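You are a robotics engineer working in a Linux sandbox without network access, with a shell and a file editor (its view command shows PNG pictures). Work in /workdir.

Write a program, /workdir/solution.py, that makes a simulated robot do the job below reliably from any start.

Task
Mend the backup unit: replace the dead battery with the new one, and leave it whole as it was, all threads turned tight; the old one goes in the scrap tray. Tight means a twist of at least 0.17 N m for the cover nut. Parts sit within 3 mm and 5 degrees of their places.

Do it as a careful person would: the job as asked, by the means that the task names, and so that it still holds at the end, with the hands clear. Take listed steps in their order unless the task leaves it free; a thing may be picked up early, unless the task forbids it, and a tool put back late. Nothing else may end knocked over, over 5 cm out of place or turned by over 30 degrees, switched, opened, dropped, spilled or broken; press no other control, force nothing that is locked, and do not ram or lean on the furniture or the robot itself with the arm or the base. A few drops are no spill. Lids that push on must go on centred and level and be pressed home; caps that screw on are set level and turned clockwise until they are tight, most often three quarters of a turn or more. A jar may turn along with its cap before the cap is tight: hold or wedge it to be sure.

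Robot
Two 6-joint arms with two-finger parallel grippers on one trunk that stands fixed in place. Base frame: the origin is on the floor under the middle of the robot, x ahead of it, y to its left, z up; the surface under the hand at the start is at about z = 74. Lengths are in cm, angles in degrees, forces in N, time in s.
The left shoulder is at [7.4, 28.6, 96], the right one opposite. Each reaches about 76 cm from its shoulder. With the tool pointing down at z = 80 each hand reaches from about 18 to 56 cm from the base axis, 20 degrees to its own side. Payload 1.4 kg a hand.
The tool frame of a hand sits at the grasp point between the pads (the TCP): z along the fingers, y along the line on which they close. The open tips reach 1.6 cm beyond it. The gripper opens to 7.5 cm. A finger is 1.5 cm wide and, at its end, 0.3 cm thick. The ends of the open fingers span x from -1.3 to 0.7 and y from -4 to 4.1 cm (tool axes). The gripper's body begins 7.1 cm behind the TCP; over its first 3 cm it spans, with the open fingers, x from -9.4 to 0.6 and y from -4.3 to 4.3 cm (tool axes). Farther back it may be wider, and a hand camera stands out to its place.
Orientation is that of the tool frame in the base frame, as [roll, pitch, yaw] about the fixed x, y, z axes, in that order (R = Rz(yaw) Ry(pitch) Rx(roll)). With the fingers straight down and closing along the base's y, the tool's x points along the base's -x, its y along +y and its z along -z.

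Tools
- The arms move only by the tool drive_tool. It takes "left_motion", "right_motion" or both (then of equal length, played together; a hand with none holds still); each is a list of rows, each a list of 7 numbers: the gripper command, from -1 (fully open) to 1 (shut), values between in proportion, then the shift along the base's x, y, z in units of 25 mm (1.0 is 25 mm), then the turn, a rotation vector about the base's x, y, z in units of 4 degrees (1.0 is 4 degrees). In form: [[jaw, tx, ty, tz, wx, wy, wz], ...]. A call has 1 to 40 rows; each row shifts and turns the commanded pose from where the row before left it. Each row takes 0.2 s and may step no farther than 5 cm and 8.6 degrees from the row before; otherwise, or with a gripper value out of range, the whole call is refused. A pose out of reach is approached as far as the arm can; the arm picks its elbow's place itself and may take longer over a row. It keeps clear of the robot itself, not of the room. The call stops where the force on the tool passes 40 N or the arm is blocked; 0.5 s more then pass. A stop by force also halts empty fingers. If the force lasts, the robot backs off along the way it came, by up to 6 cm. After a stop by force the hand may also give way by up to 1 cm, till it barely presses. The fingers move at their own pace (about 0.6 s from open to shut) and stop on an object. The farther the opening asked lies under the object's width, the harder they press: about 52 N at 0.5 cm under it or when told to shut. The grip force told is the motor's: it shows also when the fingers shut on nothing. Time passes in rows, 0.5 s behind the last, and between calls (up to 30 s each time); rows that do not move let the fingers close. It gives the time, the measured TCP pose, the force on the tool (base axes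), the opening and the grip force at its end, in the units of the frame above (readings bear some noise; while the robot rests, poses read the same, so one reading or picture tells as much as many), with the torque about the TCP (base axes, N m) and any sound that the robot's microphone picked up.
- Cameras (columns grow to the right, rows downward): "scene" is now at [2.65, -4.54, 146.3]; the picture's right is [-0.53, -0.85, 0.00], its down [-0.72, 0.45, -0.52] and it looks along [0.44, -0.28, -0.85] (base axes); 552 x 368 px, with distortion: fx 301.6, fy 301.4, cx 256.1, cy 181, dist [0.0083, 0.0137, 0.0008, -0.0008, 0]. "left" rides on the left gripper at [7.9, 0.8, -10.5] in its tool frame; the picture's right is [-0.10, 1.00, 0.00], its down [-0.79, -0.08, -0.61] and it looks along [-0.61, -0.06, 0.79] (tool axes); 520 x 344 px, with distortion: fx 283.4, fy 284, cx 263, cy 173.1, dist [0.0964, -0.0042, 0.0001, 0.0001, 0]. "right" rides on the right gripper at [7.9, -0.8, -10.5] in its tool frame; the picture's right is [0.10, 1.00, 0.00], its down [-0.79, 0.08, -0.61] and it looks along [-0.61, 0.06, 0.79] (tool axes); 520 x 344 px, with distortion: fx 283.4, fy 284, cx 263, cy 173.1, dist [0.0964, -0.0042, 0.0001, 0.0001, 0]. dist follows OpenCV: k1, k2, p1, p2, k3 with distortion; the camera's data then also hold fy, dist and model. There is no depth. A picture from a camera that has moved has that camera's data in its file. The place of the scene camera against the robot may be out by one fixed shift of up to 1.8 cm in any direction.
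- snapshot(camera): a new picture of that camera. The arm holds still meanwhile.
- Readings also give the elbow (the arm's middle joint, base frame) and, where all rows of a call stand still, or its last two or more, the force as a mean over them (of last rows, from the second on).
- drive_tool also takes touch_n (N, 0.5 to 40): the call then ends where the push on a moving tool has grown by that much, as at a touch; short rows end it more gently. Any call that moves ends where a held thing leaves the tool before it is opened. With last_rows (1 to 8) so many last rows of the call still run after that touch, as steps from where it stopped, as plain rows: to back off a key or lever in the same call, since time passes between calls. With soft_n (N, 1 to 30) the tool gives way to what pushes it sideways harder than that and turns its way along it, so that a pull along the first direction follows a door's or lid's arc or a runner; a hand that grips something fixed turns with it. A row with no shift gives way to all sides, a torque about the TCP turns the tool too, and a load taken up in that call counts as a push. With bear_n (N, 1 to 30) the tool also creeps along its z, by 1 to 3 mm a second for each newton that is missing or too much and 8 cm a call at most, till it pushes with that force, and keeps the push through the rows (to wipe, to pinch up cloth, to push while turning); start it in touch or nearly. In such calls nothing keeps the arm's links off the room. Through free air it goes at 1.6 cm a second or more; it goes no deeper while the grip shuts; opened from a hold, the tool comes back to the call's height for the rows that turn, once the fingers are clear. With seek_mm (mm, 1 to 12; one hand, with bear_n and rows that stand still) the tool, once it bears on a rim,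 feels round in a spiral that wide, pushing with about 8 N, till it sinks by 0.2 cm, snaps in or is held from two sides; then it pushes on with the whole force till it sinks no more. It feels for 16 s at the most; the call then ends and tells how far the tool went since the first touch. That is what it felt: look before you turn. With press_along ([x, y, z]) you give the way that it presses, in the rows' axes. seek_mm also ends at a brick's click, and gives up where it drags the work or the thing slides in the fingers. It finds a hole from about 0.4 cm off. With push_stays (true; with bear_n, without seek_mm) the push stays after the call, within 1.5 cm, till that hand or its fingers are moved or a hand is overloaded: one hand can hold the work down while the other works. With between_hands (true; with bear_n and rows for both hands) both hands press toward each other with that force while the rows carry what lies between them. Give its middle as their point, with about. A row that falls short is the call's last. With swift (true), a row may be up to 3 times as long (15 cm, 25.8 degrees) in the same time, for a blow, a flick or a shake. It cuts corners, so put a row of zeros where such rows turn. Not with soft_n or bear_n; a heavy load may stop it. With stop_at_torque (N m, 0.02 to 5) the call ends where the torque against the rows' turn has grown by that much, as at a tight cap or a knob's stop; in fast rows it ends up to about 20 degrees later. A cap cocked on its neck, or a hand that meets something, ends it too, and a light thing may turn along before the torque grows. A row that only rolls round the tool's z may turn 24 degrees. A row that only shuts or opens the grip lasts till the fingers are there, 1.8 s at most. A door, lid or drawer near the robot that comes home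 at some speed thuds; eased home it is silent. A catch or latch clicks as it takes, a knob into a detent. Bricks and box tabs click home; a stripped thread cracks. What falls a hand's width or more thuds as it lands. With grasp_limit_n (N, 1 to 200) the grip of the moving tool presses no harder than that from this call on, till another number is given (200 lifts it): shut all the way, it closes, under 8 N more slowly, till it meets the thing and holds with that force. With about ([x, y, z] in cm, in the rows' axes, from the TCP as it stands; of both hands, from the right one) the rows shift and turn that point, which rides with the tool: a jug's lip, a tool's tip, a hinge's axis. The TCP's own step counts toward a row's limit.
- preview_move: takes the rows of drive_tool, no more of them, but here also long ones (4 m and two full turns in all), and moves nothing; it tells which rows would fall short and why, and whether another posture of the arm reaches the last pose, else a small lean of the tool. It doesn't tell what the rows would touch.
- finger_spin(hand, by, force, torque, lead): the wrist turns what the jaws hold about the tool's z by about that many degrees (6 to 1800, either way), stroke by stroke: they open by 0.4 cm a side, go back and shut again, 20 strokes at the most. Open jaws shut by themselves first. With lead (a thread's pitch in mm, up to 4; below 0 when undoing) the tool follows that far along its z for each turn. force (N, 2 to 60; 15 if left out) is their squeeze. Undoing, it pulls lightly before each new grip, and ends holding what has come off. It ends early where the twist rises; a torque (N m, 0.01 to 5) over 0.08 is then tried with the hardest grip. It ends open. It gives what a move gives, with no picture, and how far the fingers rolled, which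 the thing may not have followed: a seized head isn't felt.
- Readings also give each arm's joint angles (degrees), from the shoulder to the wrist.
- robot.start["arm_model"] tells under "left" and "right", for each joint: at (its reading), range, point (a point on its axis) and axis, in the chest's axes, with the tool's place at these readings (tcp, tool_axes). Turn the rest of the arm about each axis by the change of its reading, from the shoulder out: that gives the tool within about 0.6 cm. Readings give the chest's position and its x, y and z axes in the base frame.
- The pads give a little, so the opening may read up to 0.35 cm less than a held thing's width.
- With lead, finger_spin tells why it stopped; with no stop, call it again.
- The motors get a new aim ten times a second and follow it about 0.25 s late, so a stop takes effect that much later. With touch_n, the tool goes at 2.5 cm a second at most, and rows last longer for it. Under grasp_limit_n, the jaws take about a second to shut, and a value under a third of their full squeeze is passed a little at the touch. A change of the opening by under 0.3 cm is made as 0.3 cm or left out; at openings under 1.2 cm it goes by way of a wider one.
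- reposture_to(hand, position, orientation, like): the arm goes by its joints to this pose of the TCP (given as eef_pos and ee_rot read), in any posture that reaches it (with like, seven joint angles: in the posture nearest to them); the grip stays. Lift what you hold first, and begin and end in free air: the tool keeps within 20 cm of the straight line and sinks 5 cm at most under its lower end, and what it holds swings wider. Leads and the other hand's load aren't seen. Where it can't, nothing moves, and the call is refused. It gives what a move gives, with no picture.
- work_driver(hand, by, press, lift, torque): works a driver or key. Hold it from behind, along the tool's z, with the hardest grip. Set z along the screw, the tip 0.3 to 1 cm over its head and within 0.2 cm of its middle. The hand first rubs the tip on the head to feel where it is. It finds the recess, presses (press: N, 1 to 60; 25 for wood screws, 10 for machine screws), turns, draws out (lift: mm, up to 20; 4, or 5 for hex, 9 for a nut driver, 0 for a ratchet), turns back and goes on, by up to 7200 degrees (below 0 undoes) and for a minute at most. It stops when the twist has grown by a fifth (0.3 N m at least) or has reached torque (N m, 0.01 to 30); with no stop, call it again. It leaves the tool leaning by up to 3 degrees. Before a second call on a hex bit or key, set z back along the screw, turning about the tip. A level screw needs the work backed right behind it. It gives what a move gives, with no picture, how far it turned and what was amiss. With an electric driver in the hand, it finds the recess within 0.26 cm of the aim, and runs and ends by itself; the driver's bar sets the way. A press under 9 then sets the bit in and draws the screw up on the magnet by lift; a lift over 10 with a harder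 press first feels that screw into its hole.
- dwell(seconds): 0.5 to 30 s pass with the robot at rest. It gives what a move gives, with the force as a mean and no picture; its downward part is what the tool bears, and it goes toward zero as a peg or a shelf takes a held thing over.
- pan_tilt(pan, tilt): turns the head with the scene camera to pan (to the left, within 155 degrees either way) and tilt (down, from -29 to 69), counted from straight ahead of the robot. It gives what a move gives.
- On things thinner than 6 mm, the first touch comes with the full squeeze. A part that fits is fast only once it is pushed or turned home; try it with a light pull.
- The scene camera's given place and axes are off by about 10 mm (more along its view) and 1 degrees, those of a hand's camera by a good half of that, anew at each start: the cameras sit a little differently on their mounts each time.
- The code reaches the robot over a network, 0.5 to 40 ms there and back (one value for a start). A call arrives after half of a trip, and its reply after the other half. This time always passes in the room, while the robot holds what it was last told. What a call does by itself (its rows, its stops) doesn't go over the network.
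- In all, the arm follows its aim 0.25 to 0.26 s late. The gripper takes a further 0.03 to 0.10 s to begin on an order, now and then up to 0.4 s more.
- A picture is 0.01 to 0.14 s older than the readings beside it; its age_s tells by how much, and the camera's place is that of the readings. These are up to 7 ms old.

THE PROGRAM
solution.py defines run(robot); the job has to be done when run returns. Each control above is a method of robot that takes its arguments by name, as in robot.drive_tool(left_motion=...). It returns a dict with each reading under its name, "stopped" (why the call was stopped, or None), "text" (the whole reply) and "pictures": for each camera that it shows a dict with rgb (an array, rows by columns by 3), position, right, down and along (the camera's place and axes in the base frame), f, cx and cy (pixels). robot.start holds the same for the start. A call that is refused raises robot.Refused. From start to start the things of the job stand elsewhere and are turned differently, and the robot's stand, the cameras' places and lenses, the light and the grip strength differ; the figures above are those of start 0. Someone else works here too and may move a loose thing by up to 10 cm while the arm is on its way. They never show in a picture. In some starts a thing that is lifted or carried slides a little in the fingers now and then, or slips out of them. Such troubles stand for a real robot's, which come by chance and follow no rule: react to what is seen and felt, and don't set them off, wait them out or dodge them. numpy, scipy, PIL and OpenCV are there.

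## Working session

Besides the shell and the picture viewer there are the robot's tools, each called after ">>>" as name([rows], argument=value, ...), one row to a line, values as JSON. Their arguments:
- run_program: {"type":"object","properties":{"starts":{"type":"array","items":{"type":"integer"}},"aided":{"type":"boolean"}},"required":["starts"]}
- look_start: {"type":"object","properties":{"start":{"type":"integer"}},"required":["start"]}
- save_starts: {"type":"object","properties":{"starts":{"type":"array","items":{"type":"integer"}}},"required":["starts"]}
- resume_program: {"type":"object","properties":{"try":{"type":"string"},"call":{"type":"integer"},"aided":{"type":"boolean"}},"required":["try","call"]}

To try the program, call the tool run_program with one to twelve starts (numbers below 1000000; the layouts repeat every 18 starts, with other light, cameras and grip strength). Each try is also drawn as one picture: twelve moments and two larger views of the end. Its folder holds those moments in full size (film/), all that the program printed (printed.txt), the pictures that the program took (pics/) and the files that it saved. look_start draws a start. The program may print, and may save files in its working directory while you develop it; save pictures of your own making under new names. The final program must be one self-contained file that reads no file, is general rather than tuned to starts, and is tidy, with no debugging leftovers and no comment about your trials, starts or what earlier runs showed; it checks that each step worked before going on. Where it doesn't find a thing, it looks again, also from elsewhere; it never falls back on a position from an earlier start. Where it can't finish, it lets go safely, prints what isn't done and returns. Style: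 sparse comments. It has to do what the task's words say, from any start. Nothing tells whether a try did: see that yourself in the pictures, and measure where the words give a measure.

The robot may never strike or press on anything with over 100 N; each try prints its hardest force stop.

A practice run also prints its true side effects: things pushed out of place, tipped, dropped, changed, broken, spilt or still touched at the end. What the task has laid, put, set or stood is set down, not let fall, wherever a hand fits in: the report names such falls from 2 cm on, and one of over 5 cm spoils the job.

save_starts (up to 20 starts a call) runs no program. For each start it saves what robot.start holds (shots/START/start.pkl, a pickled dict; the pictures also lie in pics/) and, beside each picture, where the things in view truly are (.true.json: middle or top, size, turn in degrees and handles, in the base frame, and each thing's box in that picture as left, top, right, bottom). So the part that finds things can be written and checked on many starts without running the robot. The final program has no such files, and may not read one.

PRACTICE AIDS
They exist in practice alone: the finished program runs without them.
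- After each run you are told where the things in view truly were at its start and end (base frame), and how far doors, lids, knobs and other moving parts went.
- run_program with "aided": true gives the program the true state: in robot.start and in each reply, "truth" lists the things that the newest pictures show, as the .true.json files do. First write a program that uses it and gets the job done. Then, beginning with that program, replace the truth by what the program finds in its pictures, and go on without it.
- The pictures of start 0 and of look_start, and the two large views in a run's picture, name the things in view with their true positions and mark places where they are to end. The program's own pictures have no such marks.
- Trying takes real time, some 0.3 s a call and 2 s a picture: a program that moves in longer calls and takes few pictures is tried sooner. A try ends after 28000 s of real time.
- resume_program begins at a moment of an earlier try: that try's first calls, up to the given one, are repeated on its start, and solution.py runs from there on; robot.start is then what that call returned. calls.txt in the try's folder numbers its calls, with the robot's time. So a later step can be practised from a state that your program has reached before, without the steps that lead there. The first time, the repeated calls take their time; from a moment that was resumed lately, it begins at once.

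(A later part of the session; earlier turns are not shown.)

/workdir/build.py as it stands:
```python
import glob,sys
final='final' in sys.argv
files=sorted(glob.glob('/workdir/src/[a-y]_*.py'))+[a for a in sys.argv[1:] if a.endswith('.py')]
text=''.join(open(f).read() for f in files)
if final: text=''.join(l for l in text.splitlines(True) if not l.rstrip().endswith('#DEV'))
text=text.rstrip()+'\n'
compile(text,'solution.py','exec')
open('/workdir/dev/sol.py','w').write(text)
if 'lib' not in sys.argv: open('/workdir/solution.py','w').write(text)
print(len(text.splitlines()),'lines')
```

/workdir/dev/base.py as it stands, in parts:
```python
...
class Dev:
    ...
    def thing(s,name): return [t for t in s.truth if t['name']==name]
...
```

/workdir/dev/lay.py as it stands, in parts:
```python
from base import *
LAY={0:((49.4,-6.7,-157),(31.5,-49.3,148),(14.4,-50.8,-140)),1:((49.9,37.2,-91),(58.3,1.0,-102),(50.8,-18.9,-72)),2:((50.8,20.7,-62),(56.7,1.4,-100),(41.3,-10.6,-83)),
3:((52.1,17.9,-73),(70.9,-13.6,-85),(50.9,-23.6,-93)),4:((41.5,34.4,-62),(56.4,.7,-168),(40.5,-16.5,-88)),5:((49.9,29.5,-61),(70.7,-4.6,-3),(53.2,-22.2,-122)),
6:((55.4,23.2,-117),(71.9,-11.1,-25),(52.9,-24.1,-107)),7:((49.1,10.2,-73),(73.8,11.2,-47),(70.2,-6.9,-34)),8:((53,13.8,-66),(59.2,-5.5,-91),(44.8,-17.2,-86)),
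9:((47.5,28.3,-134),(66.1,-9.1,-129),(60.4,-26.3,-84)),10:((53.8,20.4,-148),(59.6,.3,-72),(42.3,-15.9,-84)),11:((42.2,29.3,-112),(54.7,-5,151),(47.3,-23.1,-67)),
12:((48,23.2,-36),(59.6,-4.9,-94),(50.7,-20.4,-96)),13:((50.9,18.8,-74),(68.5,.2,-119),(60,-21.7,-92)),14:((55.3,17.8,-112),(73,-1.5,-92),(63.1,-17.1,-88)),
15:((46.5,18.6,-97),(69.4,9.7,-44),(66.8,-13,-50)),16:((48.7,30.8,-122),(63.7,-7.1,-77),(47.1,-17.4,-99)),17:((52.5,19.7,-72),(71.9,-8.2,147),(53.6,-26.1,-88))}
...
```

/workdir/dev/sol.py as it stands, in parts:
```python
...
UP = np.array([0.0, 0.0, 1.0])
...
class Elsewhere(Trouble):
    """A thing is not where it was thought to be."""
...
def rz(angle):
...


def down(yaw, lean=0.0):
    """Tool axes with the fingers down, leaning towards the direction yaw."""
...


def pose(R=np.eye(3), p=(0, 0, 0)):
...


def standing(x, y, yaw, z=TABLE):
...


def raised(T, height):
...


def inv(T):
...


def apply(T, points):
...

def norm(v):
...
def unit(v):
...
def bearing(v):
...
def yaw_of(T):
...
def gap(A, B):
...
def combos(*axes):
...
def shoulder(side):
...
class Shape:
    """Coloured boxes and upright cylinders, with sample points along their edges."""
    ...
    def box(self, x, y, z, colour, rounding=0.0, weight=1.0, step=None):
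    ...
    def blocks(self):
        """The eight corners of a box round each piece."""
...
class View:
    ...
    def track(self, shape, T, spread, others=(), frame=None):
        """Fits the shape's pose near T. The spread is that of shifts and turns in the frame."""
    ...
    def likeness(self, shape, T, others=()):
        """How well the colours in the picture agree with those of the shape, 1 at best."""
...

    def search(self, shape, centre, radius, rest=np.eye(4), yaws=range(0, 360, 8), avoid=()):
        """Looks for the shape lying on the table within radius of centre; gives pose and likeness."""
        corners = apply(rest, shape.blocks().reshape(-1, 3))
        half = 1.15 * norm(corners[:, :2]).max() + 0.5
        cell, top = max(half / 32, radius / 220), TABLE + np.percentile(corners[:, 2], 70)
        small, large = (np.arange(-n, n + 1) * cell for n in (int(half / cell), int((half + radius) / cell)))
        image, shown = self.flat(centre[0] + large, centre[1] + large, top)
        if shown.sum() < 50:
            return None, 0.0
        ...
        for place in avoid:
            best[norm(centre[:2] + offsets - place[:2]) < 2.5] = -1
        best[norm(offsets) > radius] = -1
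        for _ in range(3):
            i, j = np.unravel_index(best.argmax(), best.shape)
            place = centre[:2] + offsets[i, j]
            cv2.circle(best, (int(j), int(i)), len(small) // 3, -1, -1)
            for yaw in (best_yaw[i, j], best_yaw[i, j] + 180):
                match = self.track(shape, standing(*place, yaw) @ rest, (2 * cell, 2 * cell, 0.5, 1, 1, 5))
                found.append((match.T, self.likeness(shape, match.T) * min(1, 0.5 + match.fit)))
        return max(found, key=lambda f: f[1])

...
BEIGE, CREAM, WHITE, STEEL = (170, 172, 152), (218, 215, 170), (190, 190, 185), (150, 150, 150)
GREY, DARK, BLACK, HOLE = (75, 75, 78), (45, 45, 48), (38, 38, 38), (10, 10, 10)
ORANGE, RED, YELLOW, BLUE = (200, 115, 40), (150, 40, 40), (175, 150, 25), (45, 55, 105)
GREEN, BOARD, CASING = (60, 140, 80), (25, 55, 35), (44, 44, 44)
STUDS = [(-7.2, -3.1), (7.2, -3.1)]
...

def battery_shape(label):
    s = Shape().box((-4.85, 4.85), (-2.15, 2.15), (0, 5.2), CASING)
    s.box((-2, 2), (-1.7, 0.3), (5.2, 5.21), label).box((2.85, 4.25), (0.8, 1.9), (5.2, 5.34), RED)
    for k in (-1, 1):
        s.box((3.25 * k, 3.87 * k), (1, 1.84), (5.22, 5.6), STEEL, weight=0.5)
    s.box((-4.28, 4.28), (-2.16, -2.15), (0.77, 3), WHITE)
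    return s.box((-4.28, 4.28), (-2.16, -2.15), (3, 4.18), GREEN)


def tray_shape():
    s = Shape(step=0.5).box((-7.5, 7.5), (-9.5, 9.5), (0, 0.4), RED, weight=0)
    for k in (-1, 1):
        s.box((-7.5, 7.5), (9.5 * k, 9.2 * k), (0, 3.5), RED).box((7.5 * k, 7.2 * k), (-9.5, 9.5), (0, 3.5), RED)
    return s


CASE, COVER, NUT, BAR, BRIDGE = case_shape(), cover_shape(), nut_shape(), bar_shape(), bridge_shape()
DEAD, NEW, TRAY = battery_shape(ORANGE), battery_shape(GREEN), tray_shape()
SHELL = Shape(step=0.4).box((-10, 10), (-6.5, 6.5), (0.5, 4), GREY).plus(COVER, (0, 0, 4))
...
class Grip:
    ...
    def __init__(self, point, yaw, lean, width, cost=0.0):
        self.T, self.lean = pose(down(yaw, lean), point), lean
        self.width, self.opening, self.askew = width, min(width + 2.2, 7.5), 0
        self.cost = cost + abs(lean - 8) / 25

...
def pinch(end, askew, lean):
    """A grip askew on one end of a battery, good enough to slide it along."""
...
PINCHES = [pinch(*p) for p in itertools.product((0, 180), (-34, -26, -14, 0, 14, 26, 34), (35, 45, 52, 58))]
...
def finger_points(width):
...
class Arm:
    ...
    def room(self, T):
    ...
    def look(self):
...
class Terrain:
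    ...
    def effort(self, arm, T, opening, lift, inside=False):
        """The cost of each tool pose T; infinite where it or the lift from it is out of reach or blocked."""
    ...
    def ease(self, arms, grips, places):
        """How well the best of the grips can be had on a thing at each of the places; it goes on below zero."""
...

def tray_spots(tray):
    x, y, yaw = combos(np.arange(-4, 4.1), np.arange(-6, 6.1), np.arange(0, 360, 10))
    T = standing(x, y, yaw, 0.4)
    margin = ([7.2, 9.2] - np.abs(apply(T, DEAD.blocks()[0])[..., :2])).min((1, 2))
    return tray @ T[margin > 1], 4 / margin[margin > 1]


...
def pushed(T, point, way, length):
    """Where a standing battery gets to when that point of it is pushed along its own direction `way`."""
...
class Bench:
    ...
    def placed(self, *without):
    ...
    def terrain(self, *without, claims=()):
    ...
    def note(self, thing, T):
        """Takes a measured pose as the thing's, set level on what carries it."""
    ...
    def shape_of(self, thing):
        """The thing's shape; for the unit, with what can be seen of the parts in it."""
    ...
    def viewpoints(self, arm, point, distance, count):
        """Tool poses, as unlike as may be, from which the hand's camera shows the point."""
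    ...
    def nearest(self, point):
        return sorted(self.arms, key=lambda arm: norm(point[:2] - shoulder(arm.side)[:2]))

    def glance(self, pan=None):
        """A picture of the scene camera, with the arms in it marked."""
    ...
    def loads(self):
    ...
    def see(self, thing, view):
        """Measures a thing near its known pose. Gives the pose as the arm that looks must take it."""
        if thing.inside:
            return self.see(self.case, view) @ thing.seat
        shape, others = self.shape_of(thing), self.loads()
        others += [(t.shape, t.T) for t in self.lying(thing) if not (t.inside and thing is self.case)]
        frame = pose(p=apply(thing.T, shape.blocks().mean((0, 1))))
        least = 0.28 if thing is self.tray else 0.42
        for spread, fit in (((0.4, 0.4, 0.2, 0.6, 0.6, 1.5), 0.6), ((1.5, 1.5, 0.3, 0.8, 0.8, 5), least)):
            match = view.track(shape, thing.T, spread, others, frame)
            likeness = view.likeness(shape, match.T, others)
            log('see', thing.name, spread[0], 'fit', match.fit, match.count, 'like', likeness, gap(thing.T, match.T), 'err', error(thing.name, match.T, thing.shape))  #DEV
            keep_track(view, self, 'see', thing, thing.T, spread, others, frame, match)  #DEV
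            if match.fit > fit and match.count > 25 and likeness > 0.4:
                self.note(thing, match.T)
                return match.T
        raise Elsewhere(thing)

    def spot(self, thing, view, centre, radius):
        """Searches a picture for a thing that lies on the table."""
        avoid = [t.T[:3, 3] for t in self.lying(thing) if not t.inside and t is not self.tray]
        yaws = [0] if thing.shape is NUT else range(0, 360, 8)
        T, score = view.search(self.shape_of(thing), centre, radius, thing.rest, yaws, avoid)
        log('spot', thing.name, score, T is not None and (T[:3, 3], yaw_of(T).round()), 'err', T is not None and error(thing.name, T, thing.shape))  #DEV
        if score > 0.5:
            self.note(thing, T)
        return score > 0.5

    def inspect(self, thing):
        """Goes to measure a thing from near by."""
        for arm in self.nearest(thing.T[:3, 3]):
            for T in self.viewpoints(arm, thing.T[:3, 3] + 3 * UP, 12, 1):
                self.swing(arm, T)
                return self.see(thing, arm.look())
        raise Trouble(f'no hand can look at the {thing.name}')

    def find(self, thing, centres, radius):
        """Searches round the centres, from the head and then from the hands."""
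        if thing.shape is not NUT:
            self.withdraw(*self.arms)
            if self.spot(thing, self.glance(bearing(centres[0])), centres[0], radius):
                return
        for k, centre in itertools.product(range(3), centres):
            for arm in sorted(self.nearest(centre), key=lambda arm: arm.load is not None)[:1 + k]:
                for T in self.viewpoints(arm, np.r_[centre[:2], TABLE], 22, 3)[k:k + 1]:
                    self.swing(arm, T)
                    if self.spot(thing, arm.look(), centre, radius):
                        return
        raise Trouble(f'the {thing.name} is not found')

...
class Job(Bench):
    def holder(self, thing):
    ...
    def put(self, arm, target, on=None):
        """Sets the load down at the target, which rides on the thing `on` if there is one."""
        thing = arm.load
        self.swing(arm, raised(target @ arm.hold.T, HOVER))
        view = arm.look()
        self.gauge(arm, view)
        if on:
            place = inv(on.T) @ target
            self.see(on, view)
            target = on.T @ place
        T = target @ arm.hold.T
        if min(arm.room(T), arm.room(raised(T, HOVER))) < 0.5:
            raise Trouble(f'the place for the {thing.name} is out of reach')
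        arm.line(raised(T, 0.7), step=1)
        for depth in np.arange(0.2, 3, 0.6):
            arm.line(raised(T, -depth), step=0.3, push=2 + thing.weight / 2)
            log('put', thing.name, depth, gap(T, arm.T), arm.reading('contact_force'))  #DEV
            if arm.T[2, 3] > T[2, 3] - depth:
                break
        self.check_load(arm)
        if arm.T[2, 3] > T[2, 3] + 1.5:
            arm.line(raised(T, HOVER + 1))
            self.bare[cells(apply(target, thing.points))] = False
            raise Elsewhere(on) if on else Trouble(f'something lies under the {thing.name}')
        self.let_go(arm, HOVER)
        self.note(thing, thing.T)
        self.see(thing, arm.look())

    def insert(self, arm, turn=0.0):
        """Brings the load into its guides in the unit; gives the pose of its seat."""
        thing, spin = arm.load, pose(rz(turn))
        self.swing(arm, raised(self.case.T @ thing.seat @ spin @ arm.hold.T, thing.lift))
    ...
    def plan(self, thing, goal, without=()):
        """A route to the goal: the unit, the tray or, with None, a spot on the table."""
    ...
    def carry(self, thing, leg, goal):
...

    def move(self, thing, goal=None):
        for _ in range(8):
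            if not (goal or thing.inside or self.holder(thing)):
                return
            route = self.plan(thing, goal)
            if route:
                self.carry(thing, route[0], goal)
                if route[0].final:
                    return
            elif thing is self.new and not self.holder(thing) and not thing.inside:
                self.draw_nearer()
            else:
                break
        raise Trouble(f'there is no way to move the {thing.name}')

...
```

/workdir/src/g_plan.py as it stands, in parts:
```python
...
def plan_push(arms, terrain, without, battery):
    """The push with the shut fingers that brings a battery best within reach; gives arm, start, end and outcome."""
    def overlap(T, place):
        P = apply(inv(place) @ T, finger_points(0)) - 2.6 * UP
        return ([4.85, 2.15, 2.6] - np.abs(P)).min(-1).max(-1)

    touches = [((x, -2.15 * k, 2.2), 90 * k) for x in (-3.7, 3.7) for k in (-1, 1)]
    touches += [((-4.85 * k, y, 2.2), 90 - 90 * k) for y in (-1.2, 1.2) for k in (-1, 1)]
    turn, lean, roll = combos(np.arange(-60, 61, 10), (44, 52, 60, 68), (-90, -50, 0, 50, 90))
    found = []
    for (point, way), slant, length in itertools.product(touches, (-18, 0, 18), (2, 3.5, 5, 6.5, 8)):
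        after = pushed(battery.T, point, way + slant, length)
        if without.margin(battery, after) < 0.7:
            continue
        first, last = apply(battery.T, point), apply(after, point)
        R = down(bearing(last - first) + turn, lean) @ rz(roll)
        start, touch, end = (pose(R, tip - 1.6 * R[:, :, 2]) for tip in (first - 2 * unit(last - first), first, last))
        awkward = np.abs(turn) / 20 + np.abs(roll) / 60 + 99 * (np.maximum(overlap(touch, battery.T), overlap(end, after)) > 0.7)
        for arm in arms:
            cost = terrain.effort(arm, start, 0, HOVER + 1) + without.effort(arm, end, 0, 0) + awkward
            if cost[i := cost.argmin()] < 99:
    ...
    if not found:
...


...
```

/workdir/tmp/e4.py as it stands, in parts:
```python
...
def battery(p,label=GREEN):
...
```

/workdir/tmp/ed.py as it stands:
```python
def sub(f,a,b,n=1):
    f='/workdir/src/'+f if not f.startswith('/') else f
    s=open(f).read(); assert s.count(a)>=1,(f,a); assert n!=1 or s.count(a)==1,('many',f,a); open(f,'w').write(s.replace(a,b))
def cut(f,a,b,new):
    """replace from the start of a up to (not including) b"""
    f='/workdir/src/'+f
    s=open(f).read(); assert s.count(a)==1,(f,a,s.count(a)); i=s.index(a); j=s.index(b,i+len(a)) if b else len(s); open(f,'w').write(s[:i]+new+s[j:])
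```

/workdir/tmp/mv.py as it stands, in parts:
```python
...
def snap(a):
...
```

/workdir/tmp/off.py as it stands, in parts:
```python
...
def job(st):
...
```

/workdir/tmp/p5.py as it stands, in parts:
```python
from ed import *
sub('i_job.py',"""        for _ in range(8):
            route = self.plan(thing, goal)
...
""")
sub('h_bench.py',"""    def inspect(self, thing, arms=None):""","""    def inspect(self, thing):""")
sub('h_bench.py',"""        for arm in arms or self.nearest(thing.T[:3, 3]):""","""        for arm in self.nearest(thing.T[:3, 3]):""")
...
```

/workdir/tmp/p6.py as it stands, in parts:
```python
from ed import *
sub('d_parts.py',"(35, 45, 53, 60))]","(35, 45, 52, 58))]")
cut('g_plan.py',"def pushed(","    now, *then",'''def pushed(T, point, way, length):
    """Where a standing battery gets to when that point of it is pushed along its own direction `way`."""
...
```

View /workdir/tmp/a.png

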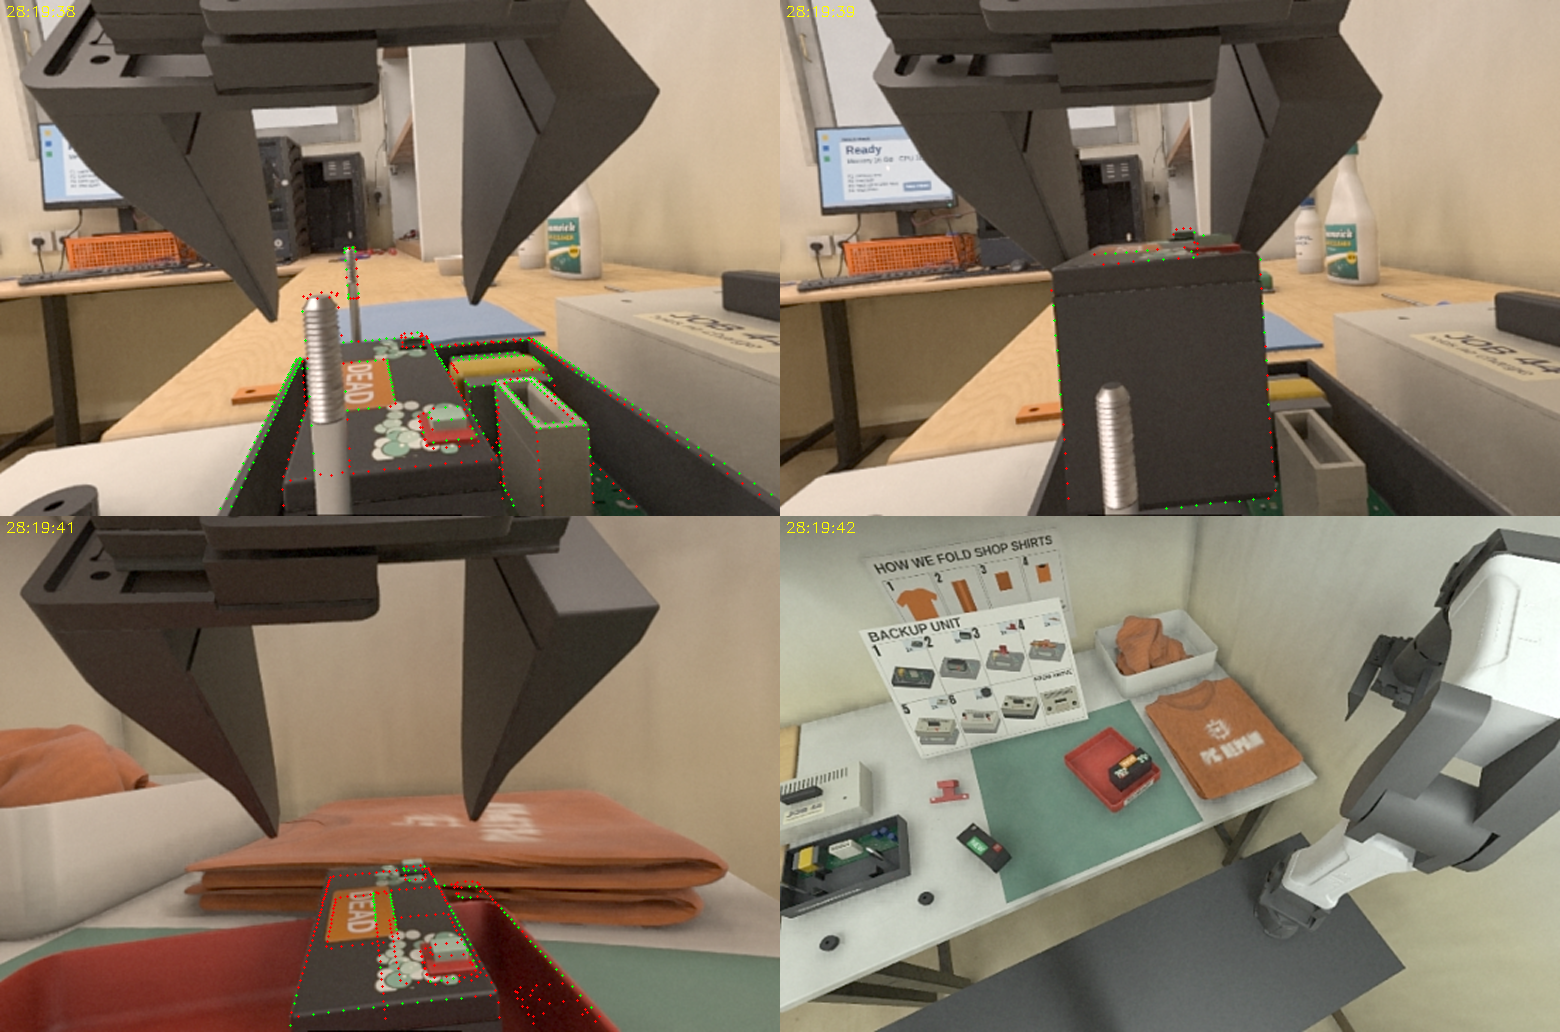

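```bash
cd /workdir/tmp && python - <<'E'
from ed import *
cut('d_parts.py','def battery_shape(label):','def tray_shape','''def battery_shape(dead):
    s = Shape().box((-4.85, 4.85), (-2.15, 2.15), (0, 5.2), CASING)
    s.box((-2, 2), (-1.7, 0.3), (5.2, 5.21), ORANGE if dead else GREEN).box((2.85, 4.25), (0.8, 1.9), (5.2, 5.34), RED)
    for k in (-1, 1):
        s.box((3.25 * k, 3.87 * k), (1, 1.84), (5.22, 5.6), STEEL, weight=0.5)
        if dead:
            s.box((2.3 * k, 4.2 * k), (-0.5, 1.3), (5.2, 5.21), CORROSION, weight=0)
    s.box((-4.28, 4.28), (-2.16, -2.15), (0.77, 3), STEEL if dead else WHITE)
    return s.box((-4.28, 4.28), (-2.16, -2.15), (3, 4.18), GREY if dead else GREEN)


''')
sub('d_parts.py','battery_shape(ORANGE), battery_shape(GREEN)','battery_shape(dead=True), battery_shape(dead=False)')
sub('d_parts.py','GREEN, BOARD, CASING = (60, 140, 80), (25, 55, 35), (44, 44, 44)','GREEN, BOARD, CASING, CORROSION = (60, 140, 80), (25, 55, 35), (44, 44, 44), (130, 150, 130)')
sub('d_parts.py','self.cost = cost + abs(lean - 8) / 25','self.cost = cost + abs(lean - 8) / 25 + max(0, lean - 40) / 4')
sub('g_plan.py','''def tray_spots(tray):
    x, y, yaw = combos(np.arange(-4, 4.1), np.arange(-6, 6.1), np.arange(0, 360, 10))
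    T = standing(x, y, yaw, 0.4)
    margin = ([7.2, 9.2] - np.abs(apply(T, DEAD.blocks()[0])[..., :2])).min((1, 2))
    return tray @ T[margin > 1], 4 / margin[margin > 1]
''','''def tray_margin(T):
    """How far a battery with the pose T in the tray keeps from its walls."""
    return ([7.2, 9.2] - np.abs(apply(T, DEAD.blocks()[0])[..., :2])).min((-1, -2))


def tray_spots(tray):
    T = standing(*combos(np.arange(-4, 4.1), np.arange(-6, 6.1), np.arange(0, 360, 10)), 0.4)
    T = T[tray_margin(T) > 1.6]
    return tray @ T, 6 / tray_margin(T)
''')
sub('h_bench.py','''        least = 0.28 if thing is self.tray else 0.42
        for spread, fit in (((0.4, 0.4, 0.2, 0.6, 0.6, 1.5), 0.6), ((1.5, 1.5, 0.3, 0.8, 0.8, 5), least)):''','''        for spread, fit in (((0.4, 0.4, 0.2, 0.6, 0.6, 1.5), 0.6), ((1.5, 1.5, 0.45, 1, 1, 5), 0.42)):''')
sub('h_bench.py','''    def spot(self, thing, view, centre, radius):''','''    def confirm(self, thing, near):
        """Raises unless the head's picture or, if that shows too little, the near one bears out the thing's pose."""
        others = self.placed(thing) + self.loads()
        for view in (self.glance(bearing(thing.T[:3, 3])), near):
            match = view.track(thing.shape, thing.T, (0.6, 0.6, 0.3, 0.6, 0.6, 1.5), others)
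            log('confirm', match.fit, match.count, view.likeness(thing.shape, match.T, others), gap(thing.T, match.T))  #DEV
            if match.count > 60:
                break
        if norm(gap(thing.T, match.T)[:2]) > 1.8 or view.likeness(thing.shape, match.T, others) < 0.45:
            raise Elsewhere(thing)

    def spot(self, thing, view, centre, radius):''')
sub('h_bench.py','''        T, score = view.search(self.shape_of(thing), centre, radius, thing.rest, yaws, avoid)
''','''        under = [(TRAY, self.tray.T)] if thing is self.dead else []
        T, score = view.search(self.shape_of(thing), centre, radius, thing.rest, yaws, avoid, under)
''')
sub('h_bench.py','''        if score > 0.5:
            self.note(thing, T)
''','''        if score > 0.5:
            reverse = thing is self.bar and T[:2, 0] @ thing.T[:2, 0] < 0  # it looks the same both ways
            self.note(thing, T @ pose(rz(180 * reverse)))
''')
sub('c_vision.py','yaws=range(0, 360, 8), avoid=()):','yaws=range(0, 360, 8), avoid=(), others=()):')
sub('c_vision.py','''(2 * cell, 2 * cell, 0.5, 1, 1, 5))
                found.append((match.T, self.likeness(shape, match.T) * min(1, 0.5 + match.fit)))''','''(2 * cell, 2 * cell, 0.5, 1, 1, 5), others)
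                found.append((match.T, self.likeness(shape, match.T, others) * min(1, 0.5 + match.fit)))''')
sub('h_bench.py','''        for arm in self.nearest(thing.T[:3, 3]):
            for T in self.viewpoints(arm, thing.T[:3, 3] + 3 * UP, 12, 1):''','''        for arm in self.nearest(thing.T[:3, 3]):
            for T in self.viewpoints(arm, thing.T[:3, 3] + 3 * UP, 12, 1):''')
sub('h_bench.py','''        return sorted(self.arms, key=lambda arm: norm(point[:2] - shoulder(arm.side)[:2]))''','''        """The arms, the free ones and the nearer first."""
        return sorted(self.arms, key=lambda arm: (arm.load is not None, norm(point[:2] - shoulder(arm.side)[:2])))''')
sub('h_bench.py','for arm in sorted(self.nearest(centre), key=lambda arm: arm.load is not None)[:1 + k]:','for arm in self.nearest(centre)[:1 + k]:')
sub('i_job.py','''        """Sets the load down at the target, which rides on the thing `on` if there is one."""''','''        """Sets the load down at the target, on the table or on a thing."""''')
sub('i_job.py','''            place = inv(on.T) @ target
            self.see(on, view)
            target = on.T @ place
''','''            self.confirm(on, view)
''')
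sub('i_job.py','''        self.note(thing, thing.T)
        self.see(thing, arm.look())
''','''        self.note(thing, thing.T)
        try:
            self.see(thing, arm.look())
        except Elsewhere:
            self.inspect(thing)
''')
sub('i_job.py','''    def move(self, thing, goal=None):
        for _ in range(8):
            if not (goal or thing.inside or self.holder(thing)):
                return
            route = self.plan(thing, goal)
            if route:
                self.carry(thing, route[0], goal)
                if route[0].final:
                    return
            elif''','''    def arrived(self, thing, goal):
        if self.holder(thing) or thing.inside:
            return False
        return not goal or (goal is self.tray and tray_margin(inv(goal.T) @ thing.T) > -0.8)

    def move(self, thing, goal=None):
        for _ in range(8):
            if self.arrived(thing, goal):
                return
            route = self.plan(thing, goal)
            if route:
                self.carry(thing, route[0], goal)
                if route[0].final and goal is self.case:
                    return
            elif''')
E
cd .. && python build.py && cd tmp && python - <<'E'
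from mv import *
from lay import LAY
import sol
for a,st in (('28:30:43',12),('28:30:44',12),('28:30:45',12),('28:30:46',12),('28:30:48',12),('28:19:41',1),('28:19:42',1),('28:19:43',1),('28:19:44',1)):
    v=snap(a); tr={t['name']:t for t in v.e['truth']}
    d=tr.get('dead battery'); y=[t for t in v.e['truth'] if t['name']=='scrap tray']
    if not d or not y: print(a,'none'); continue
    y=y[0]; Ty=standing(*y.get('centre',y.get('top'))[:2],y['yaw']); T=standing(*d['centre'][:2],d['yaw'],74.4)
    m=v.track(DEAD,T,(1,1,.45,1,1,3),[(TRAY,Ty)]); Ty2=pose(p=m.T[:3,3]-T[:3,3])@Ty
    s=v.search(DEAD,T[:3,3],15,others=[(TRAY,Ty2)])
    print(a,round(m.fit,2),m.count,round(v.likeness(DEAD,m.T,[(TRAY,Ty2)]),2),gap(T,m.T),round(s[1],2),gap(T,s[0]), Ty[:2,3])
E
```

```text
1964 lines
28:30:43 0.71 167 0.52 [ 0.34 -0.38  0.34 -0.68 -0.35 -0.17] 0.41 [ -0.25 -14.38  -0.47  -0.22   0.05  50.16] [ 48.2 -19.9]
28:30:44 none
28:30:45 0.84 351 0.69 [-0.06  0.11 -0.31 -0.46  0.14  0.32] 0.69 [-0.    0.12 -0.38 -0.45 -0.08  0.15] [ 48.2 -19.9]
28:30:46 0.89 193 0.68 [-0.08  0.67 -0.37 -0.25  0.28  0.29] 0.68 [-0.16  0.71 -0.37 -0.02  0.68  2.39] [ 48.2 -19.9]
28:30:48 0.81 329 0.71 [ 0.53 -0.07 -0.41 -1.21  0.53 -0.44] 0.71 [ 0.75 -0.07 -0.48 -1.07  0.27 -0.79] [ 48.2 -19.9]
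28:19:41 0.5 186 0.6 [ 0.74 -0.67  1.14 -0.93 -0.76  0.26] 0.35 [  9.68 -11.07  -0.37   0.02  -0.24 -73.59] [ 50.8 -18.9]
28:19:42 none
28:19:43 0.87 242 0.75 [-0.38 -0.06 -0.32 -0.31  0.34  0.35] 0.75 [-0.28  0.02 -0.38  0.31 -0.16  0.69] [ 50.8 -18.9]
28:19:44 0.85 235 0.67 [-0.38  0.11 -0.2   0.09  0.41  0.62] 0.25 [  -2.67   -0.7    -0.23   -0.15    0.5  -178.77] [ 50.8 -18.9]
```

```bash
cd /workdir && for s in 19 22 28 30; do echo "# $s"; grep -E " offset " runs/028_start$s/log.txt | awk '{a[NR]=$0} END{print a[7]; print a[NR]}' | tr -s ' ' | cut -c1-200; grep -E " (put) " runs/028_start$s/log.txt | tr -s ' ' | cut -c1-90; done
```

```text
# 19
31 50 offset [ 0.02 0.43 0.45 1.24 2.03 3. 0.72 -0.24 -0.04 -0.13 -0.68 -0. -2.42 -0.1 1.49] rms [0.36 0.29 0.3 0.42 0.52 0.23] err [0.03 0.19 0.05 0.5 ]
38 65 offset [ 0.02 0.1 0.09 2.37 -0.14 0.12 0.88 0.08 0. -0.03 0.07 0. -0. 0. -0. ] rms [0.46 0.34 0.5 0.07 0.43 0.25] err [0.03 0.19 0.05 0.5 ]
59 107 put new battery 0.20 [ 0.11 0.01 0.19 0.13 -0.62 -0.36] [-1.3 -2.3 3.9]
131 258 put left nut 0.20 [-0.18 -0.09 -0.05 -0.24 0.41 0.14] [-1.2 -0.4 6. ]
202 406 put right nut 0.20 [-0.48 0.33 0.01 0.37 1.11 0.2 ] [-1.9 0. 7.1]
217 427 put cover 0.20 [ 0.17 0.19 0.18 0.05 -0.24 0.07] [5.7 0.7 6. ]
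235 452 put clamp bar 0.20 [ 0.09 0.11 0.04 -0.06 0.13 -0.04] [4. 2.2 5.4]
253 472 put contact bridge 0.20 [-0.1 -0.01 0.14 -0.24 0.12 -0.21] [-3.6 0.4 6.2]
257 476 === STEP 7 put the dead battery in the scrap tray cpu 23
269 501 put dead battery 0.20 [ 0.31 -0.51 0.87 -1.56 -0.79 -0.13] [-2.4 3.8 2.4]
290 538 put dead battery 0.20 [-0.15 -0.03 -0.01 -0.04 0.43 0.41] [4.3 1.4 3.3]
# 22
31 54 offset [-0.01 0.39 0.21 -0.02 -1.26 -0.44 0.03 0.3 -0.03 0.14 -0.68 0. -0.03 0.92 0.14] rms [0.4 0.48 0.17 0.49 0.41 0.28] err [-0.02 0.03 0.05 -0.62]
38 71 offset [ 0.1 0.27 -0.06 -0.25 2.32 -1.52 -0.54 0.52 0.31 -0.3 -0.06 0.02 -0. -0. -0. ] rms [0.45 0.61 0.62 0.24 0.19 0.3 ] err [-0.02 0.03 0.05 -0.62]
58 113 put new battery 0.20 [-0.4 -0.32 0.06 -0.82 0.78 -0.12] [-0.2 0.2 6.7]
128 264 put left nut 0.20 [-0.21 -0.01 0.11 0.16 0.74 -0.23] [ 2.2 -1. 7.2]
196 404 put right nut 0.20 [-0.53 -0.29 0.13 -0.51 0.83 0.22] [-3.3 -1.5 7.1]
212 428 put cover 0.20 [ 0.07 -0.04 0.21 0.1 -0.41 -0.2 ] [-4.7 0.8 4.6]
227 451 put clamp bar 0.20 [ 0.21 -0.01 0.08 0.04 -0.05 0.05] [-8.4 0.2 3.9]
242 471 put contact bridge 0.20 [ 0.01 0.04 0.21 -0.08 0.09 0.23] [-2.1 1.3 6.9]
246 476 === STEP 7 put the dead battery in the scrap tray cpu 24
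260 498 put dead battery 0.20 [ 0.08 -0.1 0.52 -0.38 0.01 -0.02] [ 1.3 -3. 6.1]
# 28
31 57 offset [ 0.01 0.03 -0.14 1.56 0.29 -1.31 0.48 -0.2 -0.12 0.18 -0.01 -0. -1.88 -1.29 0.66] rms [0.26 0.26 0.15 0.24 0.26 0.23] err [-0.03 -0.05 0.05 -0.02]
42 80 offset [-0.04 0.22 0.37 2.56 0.32 0.97 0.91 -0.01 0.13 -0.54 -0.16 -0.01 -0. 0. -0. ] rms [0.43 0.39 0.44 0.24 0.2 0.39] err [-0.03 -0.04 0.05 -0.02]
149 275 put left nut 0.20 [-0.29 -0.09 0.05 -0.03 0.56 -0.23] [-2.8 -0.3 6. ]
218 420 put right nut 0.20 [-0.39 -0.01 0.04 -0.12 1.01 0.04] [-1.6 -0.7 5.8]
233 443 put cover 0.20 [ 0.09 0.12 0.17 0.2 -0.01 0.13] [0.2 1.9 3.4]
248 465 put clamp bar 0.20 [-0.15 -0.09 0.09 -0.09 0.13 -0.16] [-1.8 2.3 6.4]
266 488 put contact bridge 0.20 [-0.3 -0.14 0.07 -0.01 0.13 0.03] [-1.6 -1.8 7.5]
270 492 === STEP 7 put the dead battery in the scrap tray cpu 24
281 511 put dead battery 0.20 [-0.01 -0.04 0.4 -0.28 0.11 -0.2 ] [ 1.1 -3.2 5.1]
296 536 put new battery 0.20 [-0.02 0.08 0.25 0.31 0.18 -0.12] [0.2 2.5 3.5]
# 30
31 51 offset [ 0. 0.14 0.25 -5.74 -0.53 -2.36 -1.92 0.28 0.12 0.34 -0.58 -0. 0.57 1.39 -0.6 ] rms [0.27 0.27 0.47 0.45 0.34 0.33] err [ 0.4 0.31 0.05 -0.58]
42 74 offset [-0.28 0.13 0.21 1.58 0.44 -0.73 0.54 0.61 0.01 -0.28 -0.13 -0.05 -0. 0. -0. ] rms [0.34 0.22 0.29 0.11 0.12 0.16] err [ 0.4 0.31 0.05 -0.58]
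61 103 put new battery 0.20 [-0.36 0.02 0.23 0.81 1.12 -0.27] [-1.6 -0.9 2.4]
130 262 put left nut 0.20 [-0.25 0.24 0.46 0.65 0.42 -0.07] [-3.6 -1.7 11.2]
232 439 put right nut 0.20 [-0.09 0.01 0.14 0.09 0.33 0.07] [-8.7 -0.5 4.5]
248 460 put cover 0.20 [-0.09 0.03 0.07 -0.02 0.06 0.16] [-1.7 0.8 4.7]
266 484 put clamp bar 0.20 [-0.32 -0.04 -0.15 0.02 0.74 0.04] [-1.7 -0.5 6.3]
284 508 put contact bridge 0.20 [-0.05 -0.03 0.19 -0.03 -0.01 -0.08] [-6.3 4.2 5.1]
288 512 === STEP 7 put the dead battery in the scrap tray cpu 28
300 535 put dead battery 0.20 [ 0.43 -0.02 0.52 -0.23 -0.74 0.49] [-7.5 9.9 2. ]
```

```bash
cd /workdir/tmp && python - <<'E'
from ed import *
sub('g_plan.py',"touches += [((-4.85 * k, y, 2.2), 90 - 90 * k) for y in (-1.2, 1.2) for k in (-1, 1)]","touches += [((-4.85 * k, y, z), 90 - 90 * k) for y in (-1.3, 1.3) for z in (2.5, 4) for k in (-1, 1)]")
E
cd .. && python build.py && cd tmp && timeout 550 python off.py 14 3 5 6 7 9 13 15 16 17; cat mp.py
```

```text
1964 lines
== 14 False t2
    push left [74.  6.] [-0.2 -4. ] -> [72.6 -3.4] -95
    push right [68.  0.] [ 3.9 -0.7] -> [73.9 -4. ] -105
    the new battery is out of reach
== 3 True t4
    push right [70. -6.] [ 2.  -9.8] -> [ 70.5 -20.6] -110
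    pinch right -34 45 c6.9 [  2.  72.  44.  25.  67. -26.] slide [ -4.   0. -45.]
    r x0.0 yaw180 lean40 ->(48,-7,-75) c10.9 ; l x0.0 yaw-0 lean30 ->(50,17,-73) c10.9
== 5 True t2
    r x-3.0 yaw-0 lean55 ->(52,10,15) c15.2 ; l x0.0 yaw-0 lean20 ->(48,28,-61) c15.2
== 6 True t2
    r x-3.0 yaw-0 lean60 ->(46,6,105) c19.6 ; l x0.0 yaw180 lean20 ->(53,24,-117) c19.6
== 7 True t3
    l x-3.0 yaw-0 lean60 ->(51,46,-15) c17.5 ; l x0.0 yaw-0 lean20 ->(47,10,-73) c17.5
== 9 True t3
    r x3.0 yaw180 lean40 ->(48,6,-165) c10.5 ; l x0.0 yaw180 lean20 ->(46,30,-134) c10.5
== 13 True t3
    pinch right -34 52 c8.2 [24. 71. 52.  5. 88. -2.] slide [-13.   0.   0.]
    r x0.0 yaw180 lean30 ->(48,-2,-75) c10.3 ; l x0.0 yaw-0 lean20 ->(49,18,-74) c10.3
== 15 True t2
    l x-1.5 yaw-0 lean48 ->(36,40,-45) c12.5 ; l x0.0 yaw-0 lean10 ->(44,19,-97) c12.5
== 16 True t3
    pinch left 14 52 c7.4 [ 25.  75.  42.  18.  61. -26.] slide [-10.   8.  15.]
    l x0.0 yaw-0 lean30 ->(46,8,60) c9.3 ; l x0.0 yaw180 lean10 ->(47,32,-122) c9.3
== 17 True t3
    pinch right 34 52 c8.7 [ 23.  75.  42.  13. 107.  14.] slide [-12.  -4.   0.]
    r x0.0 yaw180 lean40 ->(46,-1,-90) c10.0 ; l x0.0 yaw-0 lean20 ->(50,19,-72) c10.0
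from off import *
def mapim(j,sc=3):
    h=heights(j.placed()); im=np.zeros(j.bare.shape+(3,),'u1'); im[j.bare]=(60,110,60)
    c=j.clutter>0; im[c]=np.c_[0*j.clutter[c],0*j.clutter[c],80+6*j.clutter[c]]
    im[h>0]=np.c_[120+12*h[h>0],120+12*h[h>0],100+0*h[h>0]]
    for x in range(0,115,10): im[int(x/CELL),::4]=200
    for y in range(-80,85,10): im[::4,int((y+85)/CELL)]=200
    return cv2.resize(im[40:200,60:290][::-1,::-1],None,fx=sc,fy=sc,interpolation=0)
if __name__=='__main__':
    ims=[]
    for st in map(int,sys.argv[1:]):
        m=mapim(job(st)); ims+=[m,cv2.resize(view(st).picture['rgb'][:,:,::-1],m.shape[1::-1])]
    sheet(ims,2)
```

```bash
cd /workdir/tmp && cat > e8.py <<'E'
from off import *
j=job(int(sys.argv[1])); battery=j.new; terrain=j.terrain(); without=j.terrain(battery); arms=j.arms
def overlap(T, place):
    P = apply(inv(place) @ T, finger_points(0)) - 2.6 * UP
    return ([4.85, 2.15, 2.6] - np.abs(P)).min(-1).max(-1)
touches = [((x, -2.15 * k, 2.2), 90 * k) for x in (-3.7, 3.7) for k in (-1, 1)]
touches += [((-4.85 * k, y, z), 90 - 90 * k) for y in (-1.3, 1.3) for z in (2.5, 4) for k in (-1, 1)]
turn, lean, roll = combos(np.arange(-80, 81, 10), (44, 52, 60, 68,74), (-90, -50, 0, 50, 90))
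print('now',without.ease(arms,battery.grips+PINCHES,battery.T[None]))
for (point, way), slant, length in itertools.product(touches, (-18, 0, 18), (3.5, 6.5, 9)):
    after = pushed(battery.T, point, way + slant, length)
    m=without.margin(battery, after)
    first, last = apply(battery.T, point), apply(after, point)
    R = down(bearing(last - first) + turn, lean) @ rz(roll)
    start, touch, end = (pose(R, tip - 1.6 * R[:, :, 2]) for tip in (first - 2 * unit(last - first), first, last))
    bad=(np.maximum(overlap(touch, battery.T), overlap(end, after)) > 0.7)
    e=without.ease(arms,battery.grips+PINCHES,after[None])[0]
    if e<0: continue
    s=''
    for arm in arms:
        r=(arm.room(start)>3)&(arm.room(raised(start,5))>3)&(arm.room(end)>3)
        a=terrain.effort(arm,start,0,5)<99; b=without.effort(arm,end,0,0)<99
        s+=f' {arm.name} reach {r.sum()} ok-ov {(r&~bad).sum()} start {(r&~bad&a).sum()} all {(r&~bad&a&b).sum()}'
    print(point,way,slant,length,after[:2,3].round(),round(yaw_of(after)),'m%.1f e%.1f'%(m,e),s)
E
python e8.py 14; python mp.py 14
```

```text
now [-37.26]
(-3.7, 2.15, 2.2) -90 -18 9 [68. -2.] -42 m2.0 e7.0  left reach 0 ok-ov 0 start 0 all 0 right reach 0 ok-ov 0 start 0 all 0
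(-3.7, 2.15, 2.2) -90 0 9 [68. -5.] -48 m0.0 e7.0  left reach 0 ok-ov 0 start 0 all 0 right reach 0 ok-ov 0 start 0 all 0
(3.7, 2.15, 2.2) -90 -18 9 [68.  4.] -126 m7.5 e7.0  left reach 0 ok-ov 0 start 0 all 0 right reach 0 ok-ov 0 start 0 all 0
(3.7, 2.15, 2.2) -90 0 6.5 [69.  1.] -124 m5.0 e2.3  left reach 0 ok-ov 0 start 0 all 0 right reach 0 ok-ov 0 start 0 all 0
(3.7, 2.15, 2.2) -90 0 9 [68.  2.] -136 m7.0 e7.0  left reach 0 ok-ov 0 start 0 all 0 right reach 0 ok-ov 0 start 0 all 0
(3.7, 2.15, 2.2) -90 18 6.5 [69. -1.] -128 m3.5 e5.7  left reach 0 ok-ov 0 start 0 all 0 right reach 0 ok-ov 0 start 0 all 0
(3.7, 2.15, 2.2) -90 18 9 [68. -0.] -142 m4.5 e14.5  left reach 0 ok-ov 0 start 0 all 0 right reach 0 ok-ov 0 start 0 all 0
(-4.85, 1.3, 2.5) 0 18 6.5 [72. -7.] -112 m0.0 e3.5  left reach 3 ok-ov 0 start 0 all 0 right reach 0 ok-ov 0 start 0 all 0
(-4.85, 1.3, 4) 0 18 6.5 [72. -7.] -112 m0.0 e3.5  left reach 10 ok-ov 2 start 0 all 0 right reach 0 ok-ov 0 start 0 all 0
```

View /workdir/tmp/a.png

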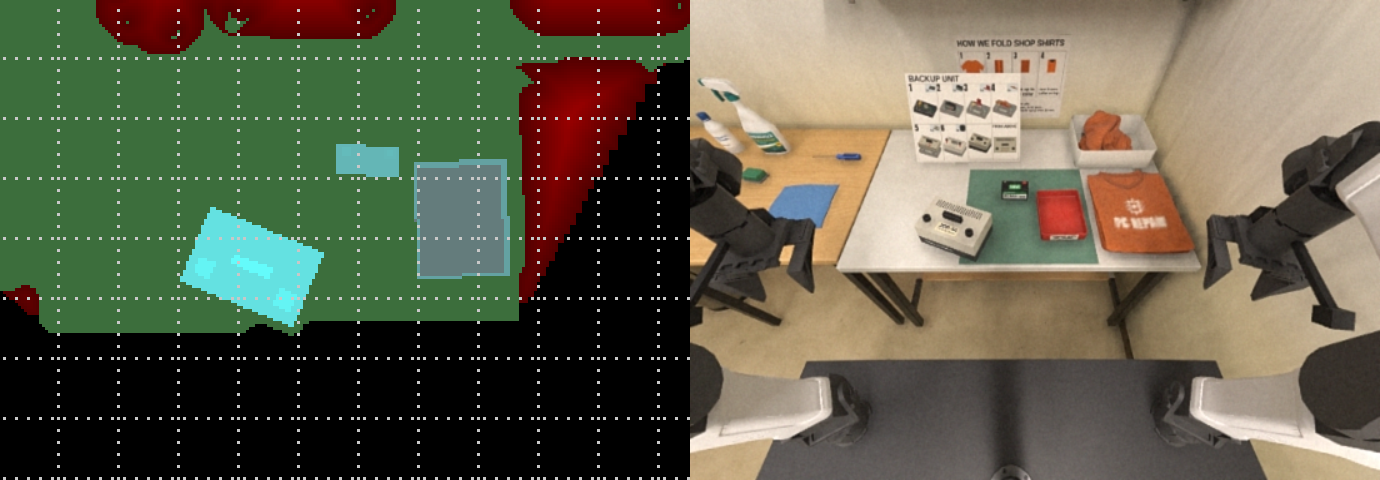

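```bash
cd /workdir/tmp && cat > e9.py <<'E'
from off import *
j=job(14); battery=j.new; without=j.terrain(battery); arms=j.arms
def pz(z,*p):
    g=pinch(*p); g.T=raised(g.T,z-4.4); return g
for z,leans in ((4.4,(35,45,52,58)),(5.1,(45,52,58,64))):
  P=[pz(z,*p) for p in itertools.product((0,180),(-34,-26,-14,0,14,26,34),leans)]
  print('z',z)
  for x,y in ((73,-1.5),(72.5,1),(72,3),(71,5),(70,7),(73,5),(73,9),(71,11),(74,-2)):
    yaws=np.arange(-170,-10,10); T=standing(x+0*yaws,y+0*yaws,yaws)
    print((x,y),' '.join('%4.0f'%e for e in np.maximum(*(without.ease([a],battery.grips+P,T) for a in arms))))
print('     ',' '.join('%4d'%y for y in yaws))
E
python e9.py
```

```text
z 4.4
(73, -1.5)    7    5    1   -4   -2   -8  -30  -34  -39  -56  -45  -42  -38  -28  -25   -5
(72.5, 1)    7    7    5    1   -6  -28  -36  -43  -46  -52  -48  -40  -40  -43  -24  -17
(72, 3)    5    7    5   -5   -2  -36  -41  -46  -53  -60  -46  -42  -42  -53  -56  -27
(71, 5)    7    5    7    5   -2  -12  -40  -45  -52  -54  -50  -55  -49  -45  -54  -60
(70, 7)  -22  -10    1    7    3   -6  -26  -44  -51  -52  -55  -48  -42  -42  -52  -58
(73, 5)  -24   -7   -4  -23  -28  -32  -49  -54  -59  -60  -49  -44  -44  -39  -55  -59
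(73, 9)  -37  -32  -33  -29  -33  -37  -42  -47  -59  -61  -52  -61  -54  -49  -51  -60
(71, 11)  -43  -41  -36  -31  -29  -33  -38  -43  -50  -52  -57  -49  -46  -39  -48  -56
(74, -2)    7    3   -7  -14  -22  -25  -29  -34  -43  -51  -50  -43  -39  -33  -30  -17
z 5.1
(73, -1.5)    7    5    0   -1   -3   -9  -25  -30  -40  -42  -41  -42  -38   -4   -1    2
(72.5, 1)    7    7    5    1   -1  -29  -31  -40  -45  -52  -48  -40  -40  -43   -1    0
(72, 3)    5    7    5    0    0  -30  -41  -43  -51  -54  -46  -42  -42  -53  -56   -4
(71, 5)    6    7    7    5    0   -1  -32  -45  -52  -54  -50  -55  -49  -45  -54  -60
(70, 7)   -1    0    2    7    3    0   -1  -36  -51  -52  -55  -48  -42  -42  -52  -58
(73, 5)    2    4    4    2   -6  -16  -41  -54  -56  -59  -49  -44  -44  -39  -55  -59
(73, 9)  -33  -32  -27  -20  -29  -33  -38  -43  -57  -60  -52  -61  -54  -49  -51  -60
(71, 11)  -39  -35  -30  -25  -25  -29  -33  -38  -45  -53  -57  -49  -46  -39  -48  -56
(74, -2)    7    3    0   -1  -22  -25  -29  -34  -44  -48  -47  -43  -39  -22  -11   -0
      -170 -160 -150 -140 -130 -120 -110 -100  -90  -80  -70  -60  -50  -40  -30  -20
```

```bash
cd /workdir/tmp && sed -i 's/if e<0: continue/if point[0]<4 or point[1]>0: continue/; s/(-18, 0, 18), (3.5, 6.5, 9)/(0,18,30), (3.5, 6.5)/' e8.py && python e8.py 14
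```

```text
now [-37.26]
(4.85, -1.3, 2.5) 180 0 3.5 [74.  2.] -97 m6.5 e-50.8  left reach 0 ok-ov 0 start 0 all 0 right reach 102 ok-ov 102 start 0 all 0
(4.85, -1.3, 2.5) 180 0 6.5 [74.  5.] -102 m9.5 e-59.2  left reach 0 ok-ov 0 start 0 all 0 right reach 82 ok-ov 82 start 0 all 0
(4.85, -1.3, 2.5) 180 18 3.5 [73.  2.] -103 m6.1 e-43.0  left reach 0 ok-ov 0 start 0 all 0 right reach 84 ok-ov 84 start 0 all 0
(4.85, -1.3, 2.5) 180 18 6.5 [74.  4.] -112 m8.7 e-49.5  left reach 0 ok-ov 0 start 0 all 0 right reach 83 ok-ov 83 start 0 all 0
(4.85, -1.3, 2.5) 180 30 3.5 [73.  1.] -106 m5.6 e-41.8  left reach 0 ok-ov 0 start 0 all 0 right reach 56 ok-ov 56 start 0 all 0
(4.85, -1.3, 2.5) 180 30 6.5 [73.  4.] -118 m8.0 e-43.0  left reach 0 ok-ov 0 start 0 all 0 right reach 72 ok-ov 72 start 0 all 0
(4.85, -1.3, 4) 180 0 3.5 [74.  2.] -97 m6.5 e-50.8  left reach 0 ok-ov 0 start 0 all 0 right reach 102 ok-ov 102 start 13 all 11
(4.85, -1.3, 4) 180 0 6.5 [74.  5.] -102 m9.5 e-59.2  left reach 1 ok-ov 1 start 0 all 0 right reach 85 ok-ov 85 start 5 all 3
(4.85, -1.3, 4) 180 18 3.5 [73.  2.] -103 m6.1 e-43.0  left reach 0 ok-ov 0 start 0 all 0 right reach 85 ok-ov 85 start 9 all 9
(4.85, -1.3, 4) 180 18 6.5 [74.  4.] -112 m8.7 e-49.5  left reach 0 ok-ov 0 start 0 all 0 right reach 85 ok-ov 85 start 9 all 8
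(4.85, -1.3, 4) 180 30 3.5 [73.  1.] -106 m5.6 e-41.8  left reach 0 ok-ov 0 start 0 all 0 right reach 59 ok-ov 59 start 7 all 7
(4.85, -1.3, 4) 180 30 6.5 [73.  4.] -118 m8.0 e-43.0  left reach 0 ok-ov 0 start 0 all 0 right reach 72 ok-ov 72 start 8 all 7
```

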